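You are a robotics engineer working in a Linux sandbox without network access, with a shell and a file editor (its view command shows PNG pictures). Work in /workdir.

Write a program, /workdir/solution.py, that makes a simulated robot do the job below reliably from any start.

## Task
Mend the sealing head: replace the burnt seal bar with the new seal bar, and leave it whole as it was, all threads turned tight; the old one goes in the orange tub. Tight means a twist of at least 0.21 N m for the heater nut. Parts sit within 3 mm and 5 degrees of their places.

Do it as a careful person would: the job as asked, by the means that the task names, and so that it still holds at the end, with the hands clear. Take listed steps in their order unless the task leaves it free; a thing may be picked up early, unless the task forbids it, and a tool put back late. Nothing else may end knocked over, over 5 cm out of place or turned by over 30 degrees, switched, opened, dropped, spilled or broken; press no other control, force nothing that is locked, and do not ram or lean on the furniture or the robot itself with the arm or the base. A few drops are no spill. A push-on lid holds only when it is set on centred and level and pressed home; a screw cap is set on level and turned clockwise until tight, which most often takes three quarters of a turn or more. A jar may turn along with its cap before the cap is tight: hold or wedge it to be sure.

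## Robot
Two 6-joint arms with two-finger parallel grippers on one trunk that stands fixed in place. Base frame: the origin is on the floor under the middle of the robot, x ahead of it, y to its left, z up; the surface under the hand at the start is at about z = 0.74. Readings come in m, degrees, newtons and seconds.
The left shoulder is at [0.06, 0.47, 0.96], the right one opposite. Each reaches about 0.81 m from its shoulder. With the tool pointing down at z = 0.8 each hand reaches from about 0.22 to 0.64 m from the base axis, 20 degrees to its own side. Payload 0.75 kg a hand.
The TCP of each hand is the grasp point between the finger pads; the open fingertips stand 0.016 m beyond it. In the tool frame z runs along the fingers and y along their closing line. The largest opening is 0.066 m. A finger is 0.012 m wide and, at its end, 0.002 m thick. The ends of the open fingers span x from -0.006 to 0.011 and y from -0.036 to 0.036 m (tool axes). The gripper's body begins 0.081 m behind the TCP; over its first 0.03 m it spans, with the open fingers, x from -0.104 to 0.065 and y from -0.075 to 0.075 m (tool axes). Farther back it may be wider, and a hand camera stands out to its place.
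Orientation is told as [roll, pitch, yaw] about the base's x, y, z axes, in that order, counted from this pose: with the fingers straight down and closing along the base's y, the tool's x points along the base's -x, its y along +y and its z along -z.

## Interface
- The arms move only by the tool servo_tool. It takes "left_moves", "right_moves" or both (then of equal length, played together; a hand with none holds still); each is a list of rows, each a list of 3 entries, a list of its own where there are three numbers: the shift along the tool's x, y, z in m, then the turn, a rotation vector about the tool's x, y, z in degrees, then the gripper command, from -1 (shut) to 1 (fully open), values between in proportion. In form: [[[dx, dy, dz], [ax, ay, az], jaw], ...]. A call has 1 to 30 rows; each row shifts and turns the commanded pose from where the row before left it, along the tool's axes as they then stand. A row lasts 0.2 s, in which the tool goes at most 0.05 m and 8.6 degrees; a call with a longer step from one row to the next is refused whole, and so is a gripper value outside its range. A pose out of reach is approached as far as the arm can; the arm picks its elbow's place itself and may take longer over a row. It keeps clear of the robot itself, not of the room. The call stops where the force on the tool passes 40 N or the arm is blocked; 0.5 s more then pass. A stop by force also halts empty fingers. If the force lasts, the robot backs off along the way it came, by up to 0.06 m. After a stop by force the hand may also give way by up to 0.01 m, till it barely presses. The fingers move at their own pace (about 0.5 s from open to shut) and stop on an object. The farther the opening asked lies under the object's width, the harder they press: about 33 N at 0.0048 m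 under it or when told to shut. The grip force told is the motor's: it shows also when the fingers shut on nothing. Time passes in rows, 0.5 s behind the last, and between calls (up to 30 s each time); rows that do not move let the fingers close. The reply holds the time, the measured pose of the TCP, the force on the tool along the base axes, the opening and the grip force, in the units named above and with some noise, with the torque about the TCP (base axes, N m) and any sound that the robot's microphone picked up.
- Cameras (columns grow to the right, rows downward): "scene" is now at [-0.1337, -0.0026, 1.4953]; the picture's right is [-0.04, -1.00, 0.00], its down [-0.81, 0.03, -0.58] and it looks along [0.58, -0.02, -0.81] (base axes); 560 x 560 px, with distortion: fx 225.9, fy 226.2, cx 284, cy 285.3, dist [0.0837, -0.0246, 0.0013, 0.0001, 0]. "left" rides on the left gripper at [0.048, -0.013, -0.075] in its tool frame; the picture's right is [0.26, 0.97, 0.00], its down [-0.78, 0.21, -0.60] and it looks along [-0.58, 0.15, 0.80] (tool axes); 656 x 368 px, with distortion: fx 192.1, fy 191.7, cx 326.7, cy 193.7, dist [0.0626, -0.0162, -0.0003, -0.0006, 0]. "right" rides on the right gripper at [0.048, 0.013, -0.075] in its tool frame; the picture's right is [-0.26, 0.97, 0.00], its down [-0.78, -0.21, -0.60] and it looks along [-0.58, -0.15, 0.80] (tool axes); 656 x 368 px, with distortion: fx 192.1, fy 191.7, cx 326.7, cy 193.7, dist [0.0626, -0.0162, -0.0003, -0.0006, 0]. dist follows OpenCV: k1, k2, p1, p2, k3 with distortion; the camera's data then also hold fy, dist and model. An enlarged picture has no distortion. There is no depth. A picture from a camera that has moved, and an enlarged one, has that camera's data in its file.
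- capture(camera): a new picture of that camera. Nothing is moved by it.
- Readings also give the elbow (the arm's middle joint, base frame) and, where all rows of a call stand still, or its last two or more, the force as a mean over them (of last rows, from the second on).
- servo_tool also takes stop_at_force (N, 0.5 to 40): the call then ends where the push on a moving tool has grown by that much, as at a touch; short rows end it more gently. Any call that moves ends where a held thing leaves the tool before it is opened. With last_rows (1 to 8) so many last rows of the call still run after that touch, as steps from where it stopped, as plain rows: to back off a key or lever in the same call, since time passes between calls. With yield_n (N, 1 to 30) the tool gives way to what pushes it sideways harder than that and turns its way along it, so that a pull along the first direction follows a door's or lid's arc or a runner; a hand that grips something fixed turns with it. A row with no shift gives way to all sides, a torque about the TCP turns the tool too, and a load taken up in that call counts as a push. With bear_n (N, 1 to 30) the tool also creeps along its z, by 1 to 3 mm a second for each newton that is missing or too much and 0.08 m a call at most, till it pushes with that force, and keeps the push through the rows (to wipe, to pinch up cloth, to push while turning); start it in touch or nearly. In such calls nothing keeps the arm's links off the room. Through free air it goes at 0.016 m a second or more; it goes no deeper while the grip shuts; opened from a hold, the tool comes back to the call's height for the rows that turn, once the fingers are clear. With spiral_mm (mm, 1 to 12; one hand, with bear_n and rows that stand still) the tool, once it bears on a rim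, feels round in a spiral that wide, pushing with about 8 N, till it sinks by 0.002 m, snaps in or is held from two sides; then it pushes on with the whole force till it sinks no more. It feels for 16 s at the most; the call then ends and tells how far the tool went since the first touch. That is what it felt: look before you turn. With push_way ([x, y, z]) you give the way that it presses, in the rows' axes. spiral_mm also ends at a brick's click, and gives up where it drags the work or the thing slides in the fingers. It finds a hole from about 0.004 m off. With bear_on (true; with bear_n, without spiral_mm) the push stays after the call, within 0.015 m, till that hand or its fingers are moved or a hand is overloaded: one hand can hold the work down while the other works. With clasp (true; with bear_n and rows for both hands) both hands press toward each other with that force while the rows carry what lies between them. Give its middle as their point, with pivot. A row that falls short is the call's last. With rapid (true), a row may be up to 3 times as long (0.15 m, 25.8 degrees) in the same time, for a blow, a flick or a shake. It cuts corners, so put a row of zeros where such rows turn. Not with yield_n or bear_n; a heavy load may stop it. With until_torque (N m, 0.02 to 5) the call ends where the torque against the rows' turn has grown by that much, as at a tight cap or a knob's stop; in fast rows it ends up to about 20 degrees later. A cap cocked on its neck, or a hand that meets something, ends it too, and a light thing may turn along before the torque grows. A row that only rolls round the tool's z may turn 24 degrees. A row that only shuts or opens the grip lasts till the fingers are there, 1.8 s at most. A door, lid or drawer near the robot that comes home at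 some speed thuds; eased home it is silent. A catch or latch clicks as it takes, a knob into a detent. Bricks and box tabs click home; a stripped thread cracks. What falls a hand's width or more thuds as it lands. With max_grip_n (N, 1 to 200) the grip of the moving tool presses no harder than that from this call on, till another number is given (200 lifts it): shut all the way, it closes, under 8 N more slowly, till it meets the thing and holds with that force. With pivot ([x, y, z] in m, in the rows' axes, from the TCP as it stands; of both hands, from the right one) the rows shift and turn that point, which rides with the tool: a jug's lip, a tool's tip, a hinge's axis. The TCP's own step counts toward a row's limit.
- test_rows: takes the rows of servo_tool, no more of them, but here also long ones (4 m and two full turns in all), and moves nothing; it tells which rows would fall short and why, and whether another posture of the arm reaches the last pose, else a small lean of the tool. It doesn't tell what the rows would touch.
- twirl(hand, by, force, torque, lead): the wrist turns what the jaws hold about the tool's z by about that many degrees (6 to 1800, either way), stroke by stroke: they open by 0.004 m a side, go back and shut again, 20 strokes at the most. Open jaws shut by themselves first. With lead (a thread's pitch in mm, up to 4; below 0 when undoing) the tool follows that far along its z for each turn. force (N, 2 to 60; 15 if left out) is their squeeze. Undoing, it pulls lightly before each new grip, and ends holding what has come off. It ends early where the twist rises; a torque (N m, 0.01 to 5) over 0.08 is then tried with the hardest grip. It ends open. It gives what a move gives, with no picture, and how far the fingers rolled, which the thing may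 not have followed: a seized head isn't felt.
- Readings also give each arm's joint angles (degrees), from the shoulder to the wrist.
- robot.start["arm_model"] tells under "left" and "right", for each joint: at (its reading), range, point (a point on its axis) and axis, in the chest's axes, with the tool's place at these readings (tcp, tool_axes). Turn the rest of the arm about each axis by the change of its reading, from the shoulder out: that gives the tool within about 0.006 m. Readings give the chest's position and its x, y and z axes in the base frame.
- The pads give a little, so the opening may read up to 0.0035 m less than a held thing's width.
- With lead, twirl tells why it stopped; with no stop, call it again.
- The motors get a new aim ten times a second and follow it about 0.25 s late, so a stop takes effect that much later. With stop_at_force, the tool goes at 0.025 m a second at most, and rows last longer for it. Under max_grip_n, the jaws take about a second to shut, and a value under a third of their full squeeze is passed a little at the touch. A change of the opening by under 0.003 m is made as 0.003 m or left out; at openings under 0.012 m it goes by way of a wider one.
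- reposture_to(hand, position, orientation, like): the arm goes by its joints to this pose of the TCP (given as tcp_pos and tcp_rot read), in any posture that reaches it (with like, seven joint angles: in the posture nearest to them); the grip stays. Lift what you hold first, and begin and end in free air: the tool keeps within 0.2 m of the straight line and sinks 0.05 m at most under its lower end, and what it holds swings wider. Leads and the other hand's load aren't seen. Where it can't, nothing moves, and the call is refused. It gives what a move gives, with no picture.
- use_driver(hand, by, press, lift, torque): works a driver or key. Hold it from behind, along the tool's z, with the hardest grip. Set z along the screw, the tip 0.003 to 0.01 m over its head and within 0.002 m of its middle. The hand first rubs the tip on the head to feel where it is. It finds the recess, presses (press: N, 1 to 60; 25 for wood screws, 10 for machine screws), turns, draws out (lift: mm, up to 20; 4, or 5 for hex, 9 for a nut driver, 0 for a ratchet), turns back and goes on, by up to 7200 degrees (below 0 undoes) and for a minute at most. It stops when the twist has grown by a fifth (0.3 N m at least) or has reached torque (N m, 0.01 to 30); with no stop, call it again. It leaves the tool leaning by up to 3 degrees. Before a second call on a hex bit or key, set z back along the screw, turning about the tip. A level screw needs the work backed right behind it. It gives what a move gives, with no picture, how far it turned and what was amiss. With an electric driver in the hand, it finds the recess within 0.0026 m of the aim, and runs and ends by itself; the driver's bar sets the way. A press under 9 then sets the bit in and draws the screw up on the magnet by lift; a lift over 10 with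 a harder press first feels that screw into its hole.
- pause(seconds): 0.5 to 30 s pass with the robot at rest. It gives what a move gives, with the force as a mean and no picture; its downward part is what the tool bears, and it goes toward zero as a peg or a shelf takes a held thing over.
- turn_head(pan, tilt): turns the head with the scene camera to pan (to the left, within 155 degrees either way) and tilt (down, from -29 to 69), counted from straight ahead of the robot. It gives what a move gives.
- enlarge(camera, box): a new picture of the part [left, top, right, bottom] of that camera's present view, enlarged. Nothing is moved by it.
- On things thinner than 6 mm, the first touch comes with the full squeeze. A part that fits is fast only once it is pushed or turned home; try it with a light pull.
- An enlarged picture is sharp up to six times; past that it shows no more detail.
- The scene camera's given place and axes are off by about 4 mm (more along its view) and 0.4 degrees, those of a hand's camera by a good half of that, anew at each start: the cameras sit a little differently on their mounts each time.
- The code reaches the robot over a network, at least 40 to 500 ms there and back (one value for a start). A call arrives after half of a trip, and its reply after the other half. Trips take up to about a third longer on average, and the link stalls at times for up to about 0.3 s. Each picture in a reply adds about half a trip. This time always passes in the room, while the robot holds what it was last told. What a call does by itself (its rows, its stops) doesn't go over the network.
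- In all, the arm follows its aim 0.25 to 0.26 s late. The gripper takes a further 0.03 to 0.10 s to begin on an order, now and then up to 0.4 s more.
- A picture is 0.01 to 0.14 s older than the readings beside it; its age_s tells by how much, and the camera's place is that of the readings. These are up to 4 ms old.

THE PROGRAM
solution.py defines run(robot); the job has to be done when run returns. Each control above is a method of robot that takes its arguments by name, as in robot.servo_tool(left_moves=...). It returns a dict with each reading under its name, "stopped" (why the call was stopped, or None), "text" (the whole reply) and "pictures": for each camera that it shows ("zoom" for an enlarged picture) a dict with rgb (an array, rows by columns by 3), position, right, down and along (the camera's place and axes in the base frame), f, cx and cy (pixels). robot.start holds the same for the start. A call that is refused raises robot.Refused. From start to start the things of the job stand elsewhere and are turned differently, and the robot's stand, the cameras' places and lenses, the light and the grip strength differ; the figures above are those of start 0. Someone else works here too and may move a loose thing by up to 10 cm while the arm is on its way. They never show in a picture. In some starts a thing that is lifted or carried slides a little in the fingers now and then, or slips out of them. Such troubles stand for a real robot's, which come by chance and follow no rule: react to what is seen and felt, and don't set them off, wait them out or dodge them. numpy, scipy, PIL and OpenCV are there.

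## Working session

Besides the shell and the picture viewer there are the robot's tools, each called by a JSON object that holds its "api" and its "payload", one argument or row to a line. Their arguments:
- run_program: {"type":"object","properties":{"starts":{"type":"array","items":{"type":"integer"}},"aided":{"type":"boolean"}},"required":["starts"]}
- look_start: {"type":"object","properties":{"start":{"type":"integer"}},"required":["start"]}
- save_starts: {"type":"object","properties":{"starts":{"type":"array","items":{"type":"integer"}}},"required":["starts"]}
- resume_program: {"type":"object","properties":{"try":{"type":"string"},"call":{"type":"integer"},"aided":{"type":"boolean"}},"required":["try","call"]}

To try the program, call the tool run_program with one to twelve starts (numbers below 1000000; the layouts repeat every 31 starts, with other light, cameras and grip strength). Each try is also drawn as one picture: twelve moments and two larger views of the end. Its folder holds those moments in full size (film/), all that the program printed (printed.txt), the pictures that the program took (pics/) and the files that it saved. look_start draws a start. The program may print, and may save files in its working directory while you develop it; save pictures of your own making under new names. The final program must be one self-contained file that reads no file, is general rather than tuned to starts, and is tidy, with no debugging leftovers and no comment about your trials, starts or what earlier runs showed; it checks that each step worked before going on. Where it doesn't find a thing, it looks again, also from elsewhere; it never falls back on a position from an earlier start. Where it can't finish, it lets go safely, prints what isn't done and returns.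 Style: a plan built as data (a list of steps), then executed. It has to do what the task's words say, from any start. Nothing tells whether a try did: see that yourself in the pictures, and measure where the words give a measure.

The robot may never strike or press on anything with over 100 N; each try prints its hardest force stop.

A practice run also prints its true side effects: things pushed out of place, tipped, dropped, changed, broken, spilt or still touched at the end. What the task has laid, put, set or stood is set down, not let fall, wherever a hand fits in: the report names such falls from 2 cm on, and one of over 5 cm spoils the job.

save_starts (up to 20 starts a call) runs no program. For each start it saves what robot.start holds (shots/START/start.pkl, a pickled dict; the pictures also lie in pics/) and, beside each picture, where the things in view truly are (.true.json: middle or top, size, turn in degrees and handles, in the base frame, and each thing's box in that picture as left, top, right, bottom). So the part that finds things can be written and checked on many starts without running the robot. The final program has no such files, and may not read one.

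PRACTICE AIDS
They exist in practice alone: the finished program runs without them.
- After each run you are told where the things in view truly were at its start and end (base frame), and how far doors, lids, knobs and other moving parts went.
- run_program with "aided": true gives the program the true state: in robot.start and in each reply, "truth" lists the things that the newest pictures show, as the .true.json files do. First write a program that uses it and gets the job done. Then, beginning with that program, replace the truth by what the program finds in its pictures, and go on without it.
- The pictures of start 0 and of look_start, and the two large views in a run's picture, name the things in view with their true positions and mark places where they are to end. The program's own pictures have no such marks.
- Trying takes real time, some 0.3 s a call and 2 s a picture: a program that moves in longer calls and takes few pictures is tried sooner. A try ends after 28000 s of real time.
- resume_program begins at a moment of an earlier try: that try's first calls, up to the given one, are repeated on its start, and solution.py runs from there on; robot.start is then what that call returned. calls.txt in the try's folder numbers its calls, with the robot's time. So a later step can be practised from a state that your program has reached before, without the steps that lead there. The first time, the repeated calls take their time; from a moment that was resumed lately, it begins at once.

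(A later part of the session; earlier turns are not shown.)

View /workdir/dev/a.png

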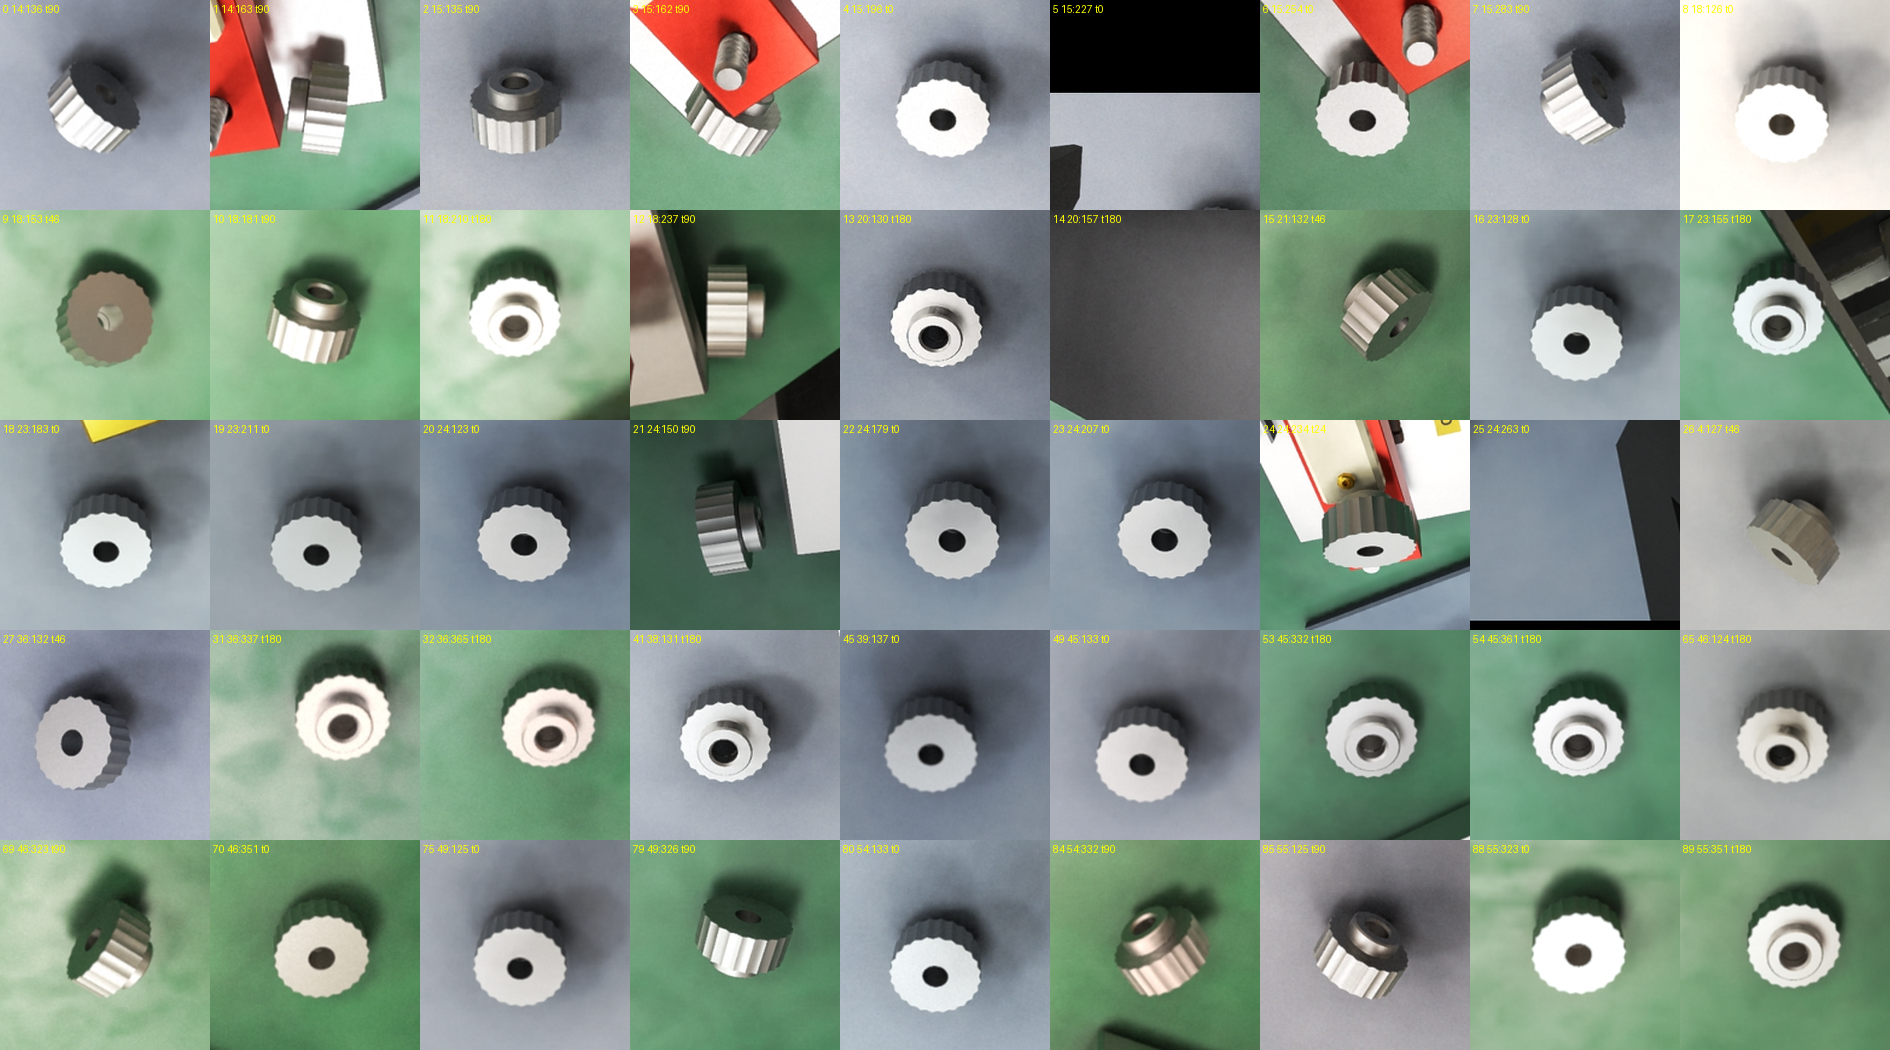

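View /workdir/dev/b.png

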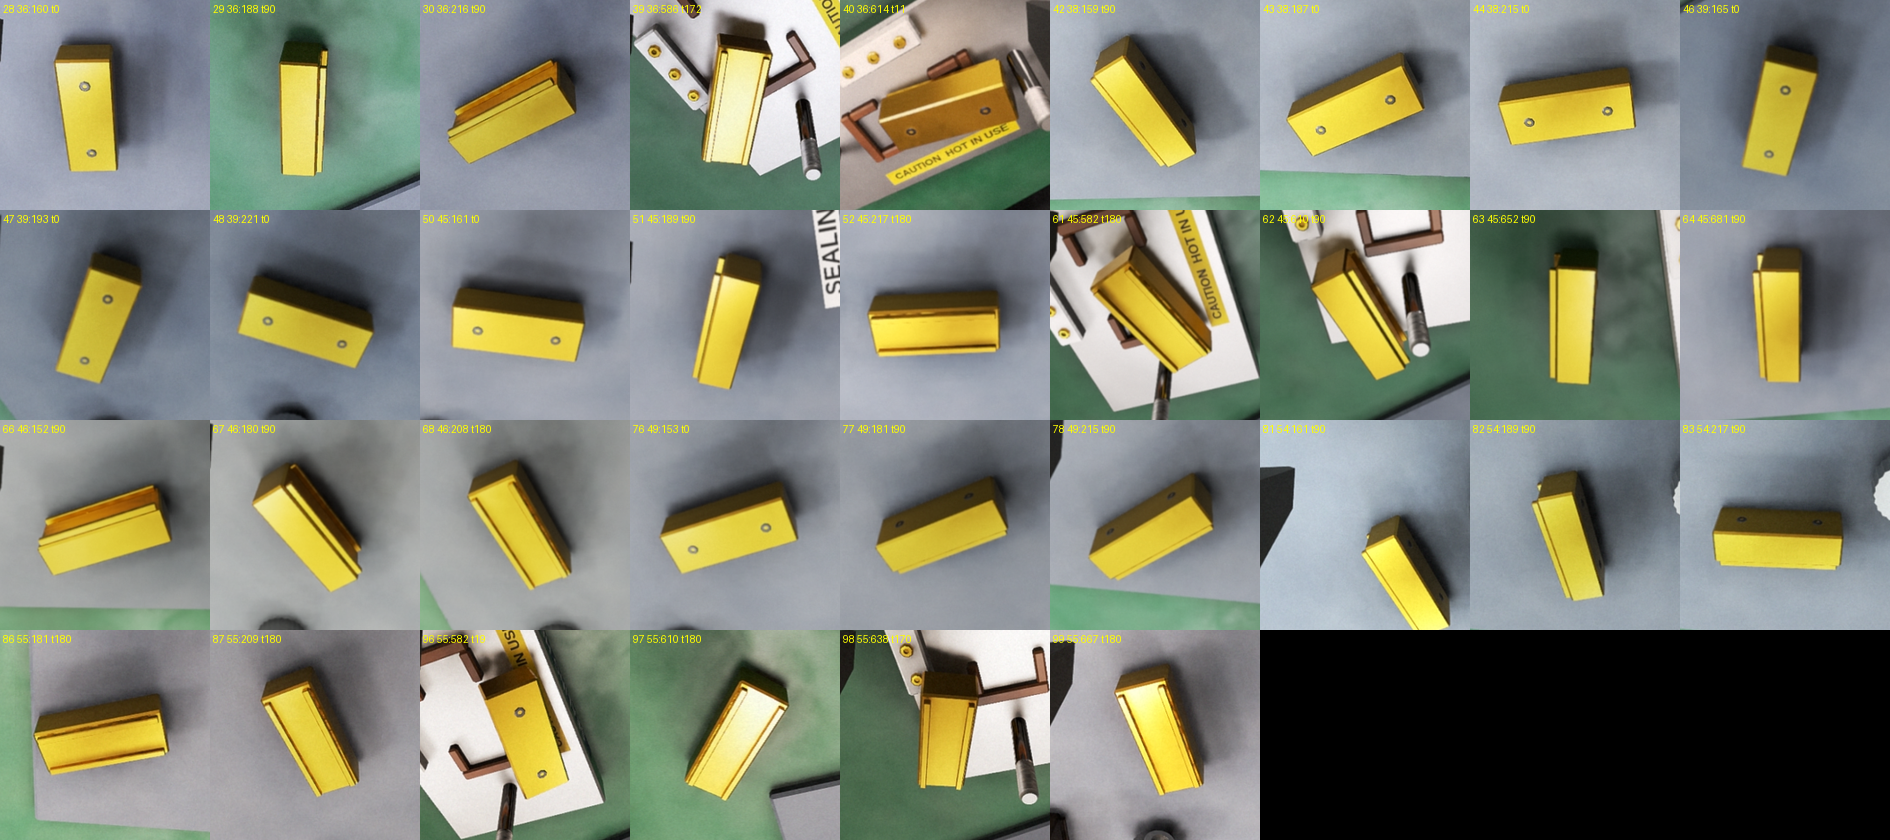

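```bash
cd /workdir; wc -l src/*.py; cat src/a_geom.py src/b_arm.py
```

```text
   96 src/a_geom.py
  268 src/b_arm.py
  205 src/c_sight.py
  172 src/d_shapes.py
  101 src/e_survey.py
  222 src/f_job.py
  362 src/g_moves.py
  256 src/h_plan.py
 1682 total
"""Mend the sealing head: swap the burnt seal bar for the new one and put the head together again.

The head is drawn to a place that both arms reach, taken apart, rebuilt and pushed back. Things are
found by colour from above, then measured by fitting their outlines in enlarged hand-camera
pictures; the same fits correct the arms' readings. The job is the list PLAN at the end.
Units are metres and radians unless a name or a comment says otherwise.
"""
from contextlib import suppress
from dataclasses import dataclass, field

import cv2
import numpy as np
from scipy.ndimage import zoom
from scipy.optimize import least_squares
from scipy.spatial import ConvexHull
from scipy.spatial.transform import Rotation

TABLE = 0.74
DEG = np.pi / 180
DOWN = np.diag([-1.0, 1.0, -1.0])


class Trouble(Exception):
    """A step did not work; it may be tried again."""


class Setback(Exception):
    """The head has been put together wrongly, and has to come apart again."""


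# ---------------------------------------------------------------- poses

def turn(vector):
    return Rotation.from_rotvec(vector).as_matrix()


def rotvec(R):
    return Rotation.from_matrix(R[:3, :3]).as_rotvec()


def pose(p=(0, 0, 0), R=np.eye(3)):
    T = np.eye(4)
    T[:3, :3], T[:3, 3] = R, p
    return T


def level(x, y, z, yaw=0.0):
    return pose((x, y, z), turn([0, 0, yaw]))


def inv(T):
    return pose(-T[:3, :3].T @ T[:3, 3], T[:3, :3].T)


def apply(T, points):
    return np.asarray(points, float) @ T[:3, :3].T + T[:3, 3]


def raised(T, dz):
    return pose((0, 0, dz)) @ T


def backed(T, distance):
    """A tool's pose drawn back along its fingers."""
    return T @ pose((0, 0, -distance))


def at_height(T, z):
    return raised(T, z - T[2, 3])


def yaw_of(T):
    return np.arctan2(T[1, 0], T[0, 0])


def roll_of(T):
    return np.arctan2(T[2, 1], T[2, 2])


def tilt_of(T):
    return np.arccos(np.clip(T[2, 2], -1, 1))


def wrap(angle):
    return (angle + np.pi) % (2 * np.pi) - np.pi


def gap(A, B):
    """The shift and the turn, in base axes, that take B to A."""
    return np.r_[A[:3, 3] - B[:3, 3], rotvec(A[:3, :3] @ B[:3, :3].T)]


def norm(v):
    return np.linalg.norm(v, axis=-1)


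# ---------------------------------------------------------------- arms

STILL = ((0, 0, 0), (0, 0, 0))
FINEST = 0.0004          # the size of a pixel on a thing; finer pictures only add knurls and grain


class Chain:
    """Kinematics of one arm, from the model that the robot gives."""
    JOINTS = [0, 1, 3, 4, 5, 6]

    def __init__(self, model, chest):
        axes = np.array(model["axis"])[self.JOINTS]
        mirror = -np.sign(axes[0, 2])
        self.signs = np.array([mirror, 1, 1, mirror, 1, mirror])
        self.axes = axes * (self.signs / norm(axes))[:, None]
        self.zero = self.angles(model["at"])
        self.points = np.array(model["point"])[self.JOINTS] + chest
        self.tool = pose(np.array(model["tcp"]) + chest, turn(rotvec(np.array(model["tool_axes"]).T)))
        self.shoulder = self.points[1]

    def angles(self, readings):
        """Joint angles, counted the same way round on both arms."""
        return np.array(readings)[self.JOINTS] * self.signs * DEG

    def forward(self, q):
        """The tool's pose and the Jacobian."""
        T, lines = np.eye(4), []
        for point, axis, R in zip(self.points, self.axes, turn(self.axes * (q - self.zero)[:, None])):
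            lines.append((apply(T, point), T[:3, :3] @ axis))
            T = T @ pose(point - R @ point, R)
        T = T @ self.tool
        points, axes = np.array(lines).transpose(1, 0, 2)
        return T, np.c_[np.cross(axes, T[:3, 3] - points), axes].T

    def fk(self, q):
        return self.forward(q)[0]

    def ik(self, T, q):
        q = np.array(q, float)
        for _ in range(40):
            F, J = self.forward(q)
            error = gap(T, F)
            if np.abs(error).max() < 1e-6:
                break
            step = np.linalg.solve(J.T @ J + 1e-6 * np.eye(6), J.T @ error)
            q += step * min(1, 0.5 / np.abs(step).max())
        return q

    def posture(self, T):
        """Elbow-up joint angles for a pose that points roughly down."""
        dx, dy = T[:2, 3] - self.shoulder[:2]
        bearing = -np.arctan2(dy, dx)
        q = np.array([bearing, 0.3, 1.3, 0, 1.4, 0])
        q[5] = wrap(yaw_of(T) - yaw_of(self.fk(q)))
        q = self.ik(T, q)
        q[5] = wrap(q[5])
        return q

    def span(self, T):
        """How far the wrist is from the shoulder at this pose."""
        return norm(T[:3, 3] - 0.2 * T[:3, 2] - self.shoulder)

    def within_reach(self, T):
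        """The pose itself, or leaning outward just so far that the arm need not be stretched straight."""
        axis = np.cross(T[:3, 3] - self.shoulder, [0, 0, 1])
        for lean in np.arange(0, 20, 0.5) * DEG:
            leaning = pose(T[:3, 3], turn(lean * axis / norm(axis)) @ T[:3, :3])
            if self.span(leaning) < 0.596:
                return leaning
        raise Trouble("the place is out of reach")


class Arm:
    """One arm. Its poses are true ones: the readings corrected by joint offsets found by sight.

    Friction leaves each joint behind its command by a lag that depends on the way it last moved.
    The lags are learnt from every move and added to the next commands.
    """
    LAG_PER_REACH = np.array([[0, -1.8, 0, 0, 0, 0], [0, -4.5, 0, 0, 0, 0]]) * DEG
    STIFFNESS = np.array([200, 200, 200, 100, 100, 100])       # N m per radian

    def __init__(self, job, side):
        self.job, self.side = job, side
        start = job.reading
        self.chain = Chain(start["arm_model"][side], np.array(start["chest position"]))
        self.command, self.anchored = self.read(), False
        self.opening = 0.066
        self.offsets = np.zeros(6)
        self.lags = np.array([[0.15, -0.2, 0, 0.2, 0.3, 0.2], [-0.15, -2.8, -0.9, -0.2, -0.25, -0.25]]) * DEG
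        self.lens = View(start["pictures"][side])
        self.mount = inv(self.read()) @ self.lens.pose
        self.mount_shift = np.eye(4)
        self.sighted = False
        self.load, self.held, self.gauge = None, None, 0.0

    def get(self, name):
        return np.array(self.job.reading[f"{self.side}_{name}"])

    def read(self):
        return pose(self.get("tcp_pos"), Rotation.from_euler("xyz", self.get("tcp_rot") * DEG).as_matrix() @ DOWN)

    def joints(self):
        return self.chain.ik(self.read(), self.chain.angles(self.get("joint angles")))

    def pose(self):
        return self.chain.fk(self.joints() + self.offsets)

    def width(self):
        return float(self.get("grip_width"))

    def carried(self):
        """The pose of the part in the hand."""
        return self.pose() @ self.held

    def distance(self, T):
        return norm(T[:2, 3] - self.chain.shoulder[:2])

    def lag_table(self, q):
        return self.lags + self.LAG_PER_REACH * (self.distance(self.chain.fk(q)) - 0.55)

    def lag(self):
        q = self.joints()
        return self.chain.ik(self.command, q) - q

    def neutral(self):
        """The command in the middle of the friction band, at which the arm neither pushes nor creeps."""
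        q = self.joints()
        return self.chain.fk(q + self.lag_table(q).mean(0))

    def anchor(self):
        """At the start and after a stop the command is only roughly known; naming a pose makes it exact."""
        T = self.neutral()
        angles = Rotation.from_matrix(T[:3, :3] @ DOWN).as_euler("xyz", degrees=True)
        with suppress(self.job.robot.Refused):
            reply = self.job.call("reposture_to", hand=self.side, position=T[:3, 3].tolist(),
                                  orientation=angles.tolist(), like=self.get("joint angles").tolist())
            self.command, self.anchored = T, not reply["stopped"]

    def deflection(self, q, force):
        """How far the commands have to lead the joints for the tool to push with this force."""
        return self.chain.forward(q)[1][:3].T @ force / self.STIFFNESS

    def play(self, rows, **options):
        """Play rows of (shift, turn); tell whether they ran to their end."""
        jaw = float(np.clip(self.opening / 0.033 - 1, -1, 1))
        for i in range(0, len(rows), 30):
            moves = [[list(map(float, shift)), [float(a / DEG) for a in by], jaw] for shift, by in rows[i:i + 30]]
            if self.job.call("servo_tool", **{self.side + "_moves": moves}, **options)["stopped"]:
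                self.command, self.anchored = self.read(), False
                return False
        for shift, by in rows:
            self.command = self.command @ pose(shift, turn(by))
        return True

    def follow(self, poses, **options):
        """Command these poses, in the frame of the readings, one after the other."""
        rows, A = [], self.command
        for B in poses:
            step = inv(A) @ B
            shift, by = step[:3, 3], rotvec(step)
            n = int(max(norm(shift) / 0.048, norm(by) / (8.4 * DEG))) + 1
            rows += [(turn(by * i / n).T @ shift / n, by / n) for i in range(n)]
            A = B
        return self.play(rows, **options)

    def move(self, T, pace=0.03, free=True, force=(0, 0, 0)):
        """Go to a true pose along a straight line, `pace` metres a row; only a free move must get there."""
        if not self.anchored and self.pose()[2, 3] > TABLE + 0.11:
            self.anchor()
        chain, q0, T = self.chain, self.joints(), self.chain.within_reach(T)
        start = chain.fk(q0 + self.offsets)
        q1 = chain.posture(T) - self.offsets
        if abs(wrap(q1[5] - q0[5])) < 0.1:
            q1[5] = q0[5] + wrap(q1[5] - q0[5])
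        n = int(max(norm(gap(T, start)[:3]) / pace, norm(gap(T, start)[3:]) / (8 * DEG),
                    abs(q1[5] - q0[5] - q1[0] + q0[0]) / (8 * DEG))) + 1
        lag, q, way, poses = self.lag(), q0, np.zeros(6), []
        if np.any(force):
            lag = self.lag_table(q).mean(0)
        for s in np.arange(1, n + 1) / n:
            between = q0 + s * (q1 - q0) + self.offsets
            F = pose(start[:3, 3] + s * (T[:3, 3] - start[:3, 3]), chain.fk(between)[:3, :3])
            step = chain.ik(F, between) - self.offsets - q
            moving = np.abs(step) > 0.1 * DEG / n
            way = np.where(moving, np.sign(step), way)
            before, lag = lag, np.where(moving, np.where(step > 0, *self.lag_table(q + step)), lag)
            if not poses and np.abs(lag - before).max() > 0.5 * DEG:
                poses.append(chain.fk(q + before + 0.85 * (lag - before) + self.deflection(q, force)))
            q = q + step
            poses.append(chain.fk(q + lag + self.deflection(q, force)))
        done = self.follow(poses)
        if free:
            if not done or norm(gap(self.pose(), T)[:3]) > 0.03:
                raise Trouble(f"the {self.side} arm was stopped on its way")
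            self.learn(q0, way)

    def learn(self, q0, way):
        q, lag = self.joints(), self.lag()
        table = self.lag_table(q)
        for j in np.flatnonzero((q - q0) * way * self.anchored > 0.2 * DEG):
            k = int(way[j] < 0)
            surprise = np.clip(lag[j] - table[k, j], -1.5 * DEG, 1.5 * DEG)
            self.lags[[k, 1 - k], j] += np.array([0.45, 0.25]) * surprise

    def settle(self, T, across=0.0006, along=0.002, tries=6):
        """Creep up to a true pose; the stiffly running waist and shoulder rest where they can."""
        chain = self.chain
        weights = 1 / np.array([3e-4, 3e-4, 6e-4, 0.5 * DEG, 0.5 * DEG, 0.3 * DEG])
        for _ in range(tries):
            q = self.joints()
            F, J = chain.forward(q + self.offsets)
            error = gap(T, F)
            if norm(error[:2]) < across and abs(error[2]) < along and abs(error[5]) < 0.4 * DEG \
                    and norm(error[3:5]) < DEG:
                return True
            if abs(error[2]) < along / 2:
                error[2] = 0
            free = np.abs(np.linalg.solve(J, error)) > np.array([0.12, 0.45, 0, 0, 0, 0]) * DEG
            step = np.zeros(6)
            step[free] = np.linalg.lstsq(weights[:, None] * J[:, free], weights * error, rcond=None)[0]
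            way = np.sign(step) * (np.abs(step) > 0.06 * DEG)
            lag, (forth, back) = self.lag(), 0.8 * self.lag_table(q)
            lag = np.where(way > 0, np.maximum(lag, forth), np.where(way < 0, np.minimum(lag, back), lag))
            if not self.follow([chain.fk(q + step * np.abs(way) + lag)]):
                break
            self.learn(q, way)
        return False

    def relax(self):
        self.follow([self.neutral()])

    def wiggle(self, down=5, aside=12):
        """Press down while a sideways push goes round twice and fades; both in newtons."""
        q, share = self.joints(), np.linspace(0, 1, 17)
        lag = self.lag_table(q).mean(0)
        lag[1] = self.lag_table(q)[0, 1]
        pushes = aside * np.minimum(1, 2 - 2 * share) * np.exp(4j * np.pi * share)
        forces = [(push.real, push.imag, -down) for push in pushes] + [(0, 0, 0)]
        self.follow([self.chain.fk(q + lag + self.deflection(q, force)) for force in forces])

    def feel_in(self):
        """Bear lightly on a rim and feel round in a spiral till the held part sinks."""
        self.play([STILL] * 2, bear_n=4, spiral_mm=5)
        self.command, self.anchored = self.read(), False

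    def grip(self, opening):
        self.opening = opening
        self.play([STILL])

    def roll(self, to, opening, sink=0.0, pace=24 * DEG, **options):
        """Set the fingers, then turn the wrist alone; its angle grows anticlockwise as seen from above."""
        angle = to - self.joints()[5] - self.lag()[5]
        n = int(abs(angle) / pace + 0.01) + 1
        rows = [STILL] * (opening != self.opening) + [((0, 0, sink / n), (0, 0, -angle / n))] * n
        self.opening = opening
        return self.play(rows, **options)

    def view(self, points, margin):
        """An enlarged picture of where these points should be, placed by the true pose; the fingers hide some."""
        tool = self.pose()
        self.lens.pose = tool @ self.mount_shift @ self.mount
        view = self.job.enlarge(self.side, self.lens, points, margin)
        view.pose = tool @ self.mount_shift @ inv(self.read()) @ view.pose
        view.shrink(min(1, apply(inv(view.pose), points)[:, 2].mean() / view.f[0] / FINEST))
        view.screens = placed(map(Solid, fingers(self.width())), inv(view.pose) @ tool)
        return view
```

```bash
cd /workdir; cat src/c_sight.py src/d_shapes.py
```

```text
# ---------------------------------------------------------------- outlines in pictures

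SMALL_TWISTS = np.array([0, -4, 4]) * DEG


class View:
    """A picture with its camera."""

    def __init__(self, picture):
        self.rgb = np.asarray(picture["rgb"])
        self.size = np.array(self.rgb.shape[1::-1])
        axes = np.array([picture["right"], picture["down"], picture["along"]]).T
        self.pose = pose(picture["position"], turn(rotvec(axes)))
        self.f = np.array([picture["f"], picture.get("fy") or picture["f"]])
        self.centre = np.array([picture["cx"], picture["cy"]])
        self.dist = picture.get("dist")
        self.channels = {}
        self.screens = []         # solids, in the camera's frame, that stand in the way

    def shrink(self, factor):
        size = np.round(self.size * factor).astype(int)
        self.rgb = cv2.resize(self.rgb, tuple(map(int, size)), interpolation=cv2.INTER_AREA)
        self.f, self.centre = self.f * size / self.size, (self.centre + 0.5) * size / self.size - 0.5
        self.size = size

    def pixels(self, points):
        """Where points given in the camera's frame show."""
        n = points[..., :2] / np.maximum(points[..., 2:], 1e-3)
        if self.dist is not None:
            r = np.minimum((n * n).sum(-1, keepdims=True), 4.5)
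            n = n * (1 + r * (self.dist[0] + r * self.dist[1]))
        return n * self.f + self.centre

    def channel(self, name):
        """A measure of colour that drops where a thing of that colour ends; "any" has three that change."""
        if name not in self.channels:
            r, g, b = cv2.split(cv2.GaussianBlur(self.rgb.astype(np.float32) / 255, (0, 0), 0.8))
            total = r + g + b + 0.2
            self.channels[name] = np.dstack({
                "red": lambda: [3 * (r - g) / total],
                "not red": lambda: [3 * (g - r) / total],
                "yellow": lambda: [4 * (np.minimum(r, g) - b) / total],
                "warm": lambda: [2 * (r - b) / total],
                "not green": lambda: [6 * ((r + b) / 2 - g) / total],
                "dark": lambda: [-0.7 * np.log(total)],
                "any": lambda: [0.7 * np.log(total), 2 * (r - g) / total, 2 * (b - g) / total],
            }[name]())
        return self.channels[name]


def sample(image, uv):
    uv = uv.astype(np.float32)
    return np.atleast_3d(cv2.remap(image, uv[..., 0], uv[..., 1], cv2.INTER_LINEAR, borderMode=cv2.BORDER_REPLICATE))


def size_of(change):
    return change[..., 0] if change.shape[-1] == 1 else norm(change)


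class Solid:
    """A convex piece of a thing. Its outline is sought in a colour channel, if it names one."""

    def __init__(self, points, channel=None, weight=1.0, opaque=True, keep=None, loose=False):
        self.points, self.channel, self.weight = np.asarray(points, float), channel, weight
        self.keep, self.loose = keep, loose
        self.planes = np.unique(ConvexHull(self.points).equations.round(7), axis=0) if opaque else None

    def hides(self, eye, points):
        normals, distances = self.planes[:, :3], self.planes[:, 3] - 0.0007
        slope = (points - eye) @ normals.T
        with np.errstate(divide="ignore", invalid="ignore"):
            t = -(normals @ eye + distances) / slope
        enter, leave = np.where(slope < 0, t, -np.inf).max(1), np.where(slope > 0, t, np.inf).min(1)
        return (enter < leave) & (enter < 1 - 0.003 / norm(points - eye)) & (leave > 0)


def placed(solids, T, seen=False):
    """The solids at another pose; unless `seen`, they only hide things."""
    return [Solid(apply(T, s.points), s.channel if seen else None, s.weight, s.planes is not None, loose=s.loose)
            for s in solids if seen or s.planes is not None]


def corners_of(solids):
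    return np.vstack([solid.points for solid in solids])


def outline(view, M, solids, spacing):
    """For each solid: the visible points of its outline, their pixels, outward normals and worths.

    Points on long sides are worth less, so that corners and screws get their say.
    """
    eye, found = inv(M)[:3, 3], []
    for solid in solids:
        X = apply(M, solid.points)
        if solid.channel is None or X[:, 2].min() < 0.005:
            continue
        flat = X[:, :2] / X[:, 2:] * view.f
        a = cv2.convexHull(flat.astype(np.float32), returnPoints=False).ravel()
        b = np.roll(a, -1)
        lengths = norm(flat[b] - flat[a])
        run = np.r_[0, np.cumsum(lengths)]
        count = int(np.clip(run[-1] / spacing, 8, 400))
        along = (np.arange(count) + 0.5) / count * run[-1]
        k = np.searchsorted(run, along) - 1
        share = ((along - run[k]) / lengths[k])[:, None]
        points = solid.points[a[k]] * (1 - share) + solid.points[b[k]] * share
        normals = (flat[b[k]] - flat[a[k]])[:, ::-1] * [1, -1] / lengths[k, None]
        uv = view.pixels(apply(M, points))
        visible = ((uv > 4) & (uv < view.size - 5)).all(1)
        if solid.keep:
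            visible &= solid.keep(points)
        for other in solids:
            if other is not solid and other.planes is not None and visible.any():
                visible[visible] = ~other.hides(eye, points[visible])
        for screen in view.screens:
            visible &= ~screen.hides(np.zeros(3), apply(M, points))
        if visible.any():
            side = np.round(np.arctan2(*normals[visible].T) / (45 * DEG)).astype(int) % 8
            worth = solid.weight * np.minimum(1, np.sqrt(25 / spacing / np.bincount(side)[side]))
            found.append((solid, points[visible], uv[visible], normals[visible], worth))
    return found


def edges(image, uv, normals, reach):
    """The offset and the strength of the best drop along each normal."""
    step, half = (0.5, 3) if reach < 8 else (1.0, 2)
    s = np.arange(-reach - 3, reach + 3.01, step)
    line, tangents = uv[:, None] + s[:, None] * normals[:, None], normals[:, None, ::-1] * [-1, 1]
    profile = sum(sample(image, line + side * tangents) for side in (-1.5, 0, 1.5)) / 3
    drop, s = size_of(profile[:, :-2 * half] - profile[:, 2 * half:]), s[half:-half]
    i = np.clip((drop * np.exp(-0.5 * (s / reach) ** 2)).argmax(1), 1, len(s) - 2)
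    a, b, c = (drop[np.arange(len(drop)), i + k] for k in (-1, 0, 1))
    peak = np.clip(0.5 * (a - c) / np.minimum(a - 2 * b + c, -1e-6), -1, 1)
    return s[i] + peak * step, np.where((b >= a) & (b >= c), b, 0)


def fit(view, T, solids, slack, reaches=(12, 6, 3, 3), start=None):
    """The pose near T at which the solids' outlines lie on edges, and the share that does.

    `slack` is how far the pose may be off, along and about the thing's own axes. Three more numbers
    tell how far the loose solids may be shifted and turned on the others.
    """
    M, prior, x = inv(view.pose) @ T, np.diag(1 / np.square(slack)), np.zeros(len(slack))
    if start is not None:
        x[:3], x[3:6] = (inv(T) @ start)[:3, 3], rotvec(inv(T) @ start)

    def pixels(x, points, loose):
        if len(x) > 6:
            points = np.where(loose, apply(level(x[6], x[7], 0, x[8]), points), points)
        return view.pixels(apply(M @ pose(x[:3], turn(x[3:6])), points))

    for reach in reaches:
        found = outline(view, M @ pose(x[:3], turn(x[3:6])), solids, 5.0)
        if not found:
            return T, 0.0
        points, normals, worth = (np.concatenate([f[k] for f in found]) for k in (1, 3, 4))
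        loose = np.concatenate([np.full((len(p), 1), s.loose) for s, p, *_ in found])
        offset, strength = np.hstack([edges(view.channel(s.channel), pixels(x, p, s.loose), n, reach)
                                      for s, p, _, n, _ in found])
        trust = worth * np.clip((strength - 0.06) / 0.12, 0, 1)
        targets = pixels(x, points, loose) + offset[:, None] * normals

        def misses(x):
            return ((pixels(x, points, loose) - targets) * normals).sum(1)

        for k in range(4):
            miss = misses(x)
            J = np.array([misses(x + 1e-6 * e) - miss for e in np.eye(len(x))]).T / 1e-6
            scale = max(0.7, reach / (2 + 1.5 * k))
            w = trust / (1 + (miss / scale) ** 2) ** 2 / (3 * scale) ** 2
            x = x - np.linalg.solve(J.T @ (J * w[:, None]) + prior, J.T @ (w * miss) + prior @ x)
    return T @ pose(x[:3], turn(x[3:6])), float(trust[np.abs(misses(x)) < 1.5].sum() / max(worth.sum(), 15))


def guesses(view, T, solids, spread, twists, count=4):
    """The best poses among those with the thing shifted across the view and turned on its foot."""
    reach = spread * view.f[0]
    step = max(1.5, reach / 22)
    shifts = np.stack(np.meshgrid(*[np.arange(-reach, reach + 0.01, step)] * 2), -1)
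    slopes, peaks = {}, []
    for twist in twists:
        M = inv(view.pose) @ T @ level(0, 0, 0, twist)
        score = np.zeros(shifts.shape[:2], np.float32)
        for solid, points, uv, normals, worth in outline(view, M, solids, 8.0):
            if solid.channel not in slopes:
                soft = cv2.GaussianBlur(view.channel(solid.channel), (0, 0), step)
                slopes[solid.channel] = [cv2.Sobel(soft, -1, 1 - k, k, scale=-step / 3.2) for k in (0, 1)]
            places = uv[:, None] + shifts.reshape(-1, 2) * M[2, 3] / apply(M, points)[:, None, 2:]
            drop = sum(sample(slopes[solid.channel][k], places) * normals[:, k, None, None] for k in (0, 1))
            score += (worth @ (np.clip(size_of(drop), -0.1, 0.3) - 0.1)).reshape(score.shape)
        tops = np.argwhere(score >= cv2.dilate(score, np.ones((5, 5))))
        peaks += [(score[i, j], shifts[i, j], M) for i, j in tops]
    peaks.sort(key=lambda peak: -peak[0])
    return [view.pose @ pose(np.r_[shift / view.f * M[2, 3], 0]) @ M for _, shift, M in peaks[:count]]


def best(results):
    return max(results, key=lambda result: result[1])


def search(view, T, solids, slack, spread, twists=(0,), count=4):
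    """The best fit within `spread`, as an angle seen from the camera, of the pose T."""
    return best(fit(view, T, solids, slack, start=S) for S in [T] + guesses(view, T, solids, spread, twists, count))


# ---------------------------------------------------------------- shapes
# Each thing's frame lies in the middle of its underside, with x along it and z up.

def box(half_x, ys, zs, chamfer=0.0):
    lo, hi = np.array([-half_x, ys[0], zs[0]]), np.array([half_x, ys[1], zs[1] + 1e-5])
    signs = np.array([[a, b, c] for a in (-1, 1) for b in (-1, 1) for c in (-1, 1)])
    return np.vstack([(lo + hi) / 2 + signs * ((hi - lo) / 2 - chamfer * (1 - axis))
                      for axis in np.eye(3)[:3 if chamfer else 1]])


def ring(x, y, radius, zs, n=16):
    a = np.arange(n) * 2 * np.pi / n
    return np.vstack([np.c_[x + radius * np.cos(a), y + radius * np.sin(a), np.full(n, z)] for z in zs])


def mark(points, channel, weight=1.0):
    return Solid(points, channel, weight, opaque=False)


def fingers(width):
    """The corners of both fingers in the tool's frame, from the tips back."""
    rows = [(0.016, -0.0021, 0.0077, 0.0, 0.002), (-0.02, -0.0155, 0.0143, 0.0036, 0.019),
            (-0.06, -0.03, 0.025, 0.0036, 0.035)]
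    points = np.array([[x, y + width / 2, z] for z, *xy in rows for x in xy[:2] for y in xy[2:]])
    return np.array([points * [1, side, 1] for side in (-1, 1)])


BODY = np.array([[x, y, -0.081] for x in np.linspace(-0.104, 0.065, 8) for y in np.linspace(-0.075, 0.075, 6)])


def hand(width):
    """Points all over the fingers and the front of the gripper's body."""
    return np.vstack([zoom(fingers(width).reshape(2, 3, 4, 3), (1, 4, 1, 1), order=1).reshape(-1, 3), BODY])


def fingertips(width):
    return [Solid(finger[:8], "dark", opaque=False, keep=lambda p: p[:, 2] > -0.016) for finger in fingers(width)]


def screws(xs, y, z, radius, channel):
    return [mark(ring(x, y, radius, [z], 12), channel) for x in xs]


BAR_SCREWS = screws((-0.018, 0.018), 0, 0.0199, 0.0024, "any")


def bar(channel):
    return [Solid(box(0.0293, (-0.0118, 0.0118), (0.0008, 0.0194), 0.0004), channel),
            mark(box(0.029, (-0.0115, 0.0115), (0.0196, 0.0196)), "any"), *BAR_SCREWS]


STUD_X, STUD_TOP = 0.0541, 0.076
CARRIER = [
    Solid(box(0.085, (-0.048, 0.048), (0, 0.0195))),
    mark(box(0.086, (-0.0485, 0.0485), (0.0197, 0.0197)), "not green", 0.15),
    mark(box(0.04, (-0.0411, -0.0315), (0.0221, 0.0221)), "yellow"),
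    Solid(box(0.021, (0.034, 0.046), (0.022, 0.031))),
    *screws((-0.014, 0, 0.014), 0.0398, 0.0311, 0.0023, "yellow"),
    *[Solid(ring(x, 0, 0.0038, [0.022, 0.0755], 8)) for x in (-STUD_X, STUD_X)],
    *[mark(ring(x, 0, 0.003, [STUD_TOP]), "any", 2.0) for x in (-STUD_X, STUD_X)],
]
POCKET = [Solid(box(half_x, ys, (0.022, 0.0288), 0.001) + [side * x, 0, 0], "red", 0.6)
          for side in (-1, 1) for x, half_x, ys in [(0.02315, 0.00785, (0.0131, 0.0172)),
                                                    (0.02315, 0.00785, (-0.0172, -0.0131)),
                                                    (0.03375, 0.00275, (-0.0172, 0.0172))]]
BLOCK = [
    Solid(box(0.07, (-0.0147, 0.0147), (-0.0007, 0.0184)), "red"),
    Solid(box(0.0305, (-0.0114, 0.0114), (0.018, 0.0265), 0.002), "not red", 0.5),
    *screws((-0.02, 0.02), 0, 0.0269, 0.0026, "yellow"),
    *screws((-STUD_X, STUD_X), 0, 0.0184, 0.0048, "not red"),
]
for piece in BLOCK:
    piece.loose = True
PLAY = [0.0008, 0.0008, 0.8 * DEG]       # of the block on its studs
NUT = [Solid(ring(0, 0, 0.0149, [0.006, 0.018], 24), "any", 0.5), mark(ring(0, 0, 0.0149, [0.018], 24), "any"),
       Solid(ring(0, 0, 0.0087, [0, 0.006]), "any"), *[mark(ring(0, 0, 0.0042, [z]), "any", 2.0) for z in (0, 0.018)]]
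TUB = [mark(np.vstack([ring(x, y, 0.01, [0.001, 0.035]) for x in (-0.065, 0.065) for y in (-0.045, 0.045)]), "warm"),
       *[Solid(box(half_x, (y - half_y, y + half_y), (0.003, 0.034)) + [x, 0, 0]) for side in (-1, 1)
         for x, y, half_x, half_y in [(side * 0.073, 0, 0.001, 0.045), (0, side * 0.053, 0.065, 0.001)]]]


def gold(light, red, blue):
    return (blue < -0.08) & (red > -0.06) & (red < -0.7 * blue)


def orange(light, red, blue):
    return (red > 0.1) & (blue < -0.4 * red) & (red > -0.6 * blue) & (light > 0.1)


def scarlet(light, red, blue):
    return (red > 0.35) & (blue > -0.4 * red)


def brown(light, red, blue):
    return (light < 0.1) & (red > 0.03) & (blue < 0)


def steel(light, red, blue):
    return (light > 0.2) & (np.hypot(red, blue) < 0.15)


def painted(light, red, blue):
    return scarlet(light, red, blue) | gold(light, red, blue) & (blue < -0.3)


@dataclass(eq=False)
class Thing:
    """Something on the table, and what is known of it."""
    name: str
    solids: list
    colour: object                # tells its colour in the map
    length: float                 # half its length
    patch: float                  # half the width of its coloured patch
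    repeats: int                  # how often its shape repeats in a full turn
    rating: float = 0.5           # the least rating at which it counts as found
    alone: bool = True            # small, so that free ground shows around it
    width: float = 0.0            # between the fingers
    height: float = 0.02
    faces: tuple = (0,)           # the rolls, in degrees, at which it may lie after a fall
    telltale: list = None         # the marks on its top, if its outline does not tell which way up it is
    grip: float = 0.0             # height of the grasp point over its underside
    seat: tuple = (0, 0, 0)       # its place in the head
    entry: float = 0.0            # the height over its seat at which it first meets the head
    thread: float = 0.0           # the last part of that height, which it is screwed down
    close_fit: bool = False       # it has next to no play in its seat
    rise: float = 0.0             # how far it now stands over its seat
    to_go: float = 0.0            # the angle by which it is yet to be run down
    fitted: bool = False          # in the head, as against lying at `pose`
    pose: np.ndarray = None       # as if it lay level
    lean: np.ndarray = field(default_factory=lambda: np.eye(4))     # from there to how it truly lies
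    before: np.ndarray = None     # while it is carried or lost: the map's colours from before that

    def place(self, T):
        middle = np.array([0, 0, self.height / 2])
        self.pose = level(*apply(T, middle) - middle, yaw_of(T))
        self.lean = inv(self.pose) @ T

    def rolled(self, angle):
        middle = pose((0, 0, self.height / 2))
        return middle @ pose(R=turn([angle, 0, 0])) @ inv(middle)

    def corners(self, T):
        return apply(T, corners_of(self.solids))

    def lowest(self, T):
        return self.corners(T)[:, 2].min()

    def twists(self, most=180):
        """The turns of up to so many degrees at which it looks different."""
        return np.array([a for a in range(-most, most + 1, 10) if -180 < a * self.repeats <= 180]) * DEG

    def lies_at(self, T):
        return (self.pose is not None and norm(T[:2, 3] - self.pose[:2, 3]) < 0.025
                and abs(wrap((yaw_of(T) - yaw_of(self.pose)) * self.repeats)) < 12 * DEG * self.repeats)


def make_things():
    nut = dict(solids=NUT, colour=steel, length=0.0145, patch=0.008, repeats=36, rating=0.9,
               width=0.0284, height=0.018, faces=(0, 90), grip=0.02, entry=0.016, thread=0.007, fitted=True)
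    seal = dict(length=0.03, patch=0.008, repeats=2, width=0.0234, grip=0.024, seat=(0, 0, 0.022), entry=0.007,
                close_fit=True)
    return {thing.name: thing for thing in (
        Thing("head", CARRIER, painted, 0.085, 0.012, 1, alone=False),
        Thing("tub", TUB, orange, 0.075, 0.03, 2, alone=False),
        Thing("heater block", BLOCK, scarlet, 0.07, 0.008, 2, width=0.0294, height=0.026, faces=(0, 90, -90, 180),
              grip=0.021, seat=(0, 0, 0.042), entry=0.034, fitted=True),
        Thing("burnt bar", bar("dark"), brown, fitted=True, **seal),
        Thing("new bar", bar("yellow"), gold, faces=(0, 90, 180), telltale=BAR_SCREWS, **seal),
        Thing("left nut", seat=(-STUD_X, 0, 0.06), **nut),
        Thing("right nut", seat=(STUD_X, 0, 0.06), **nut))}
```

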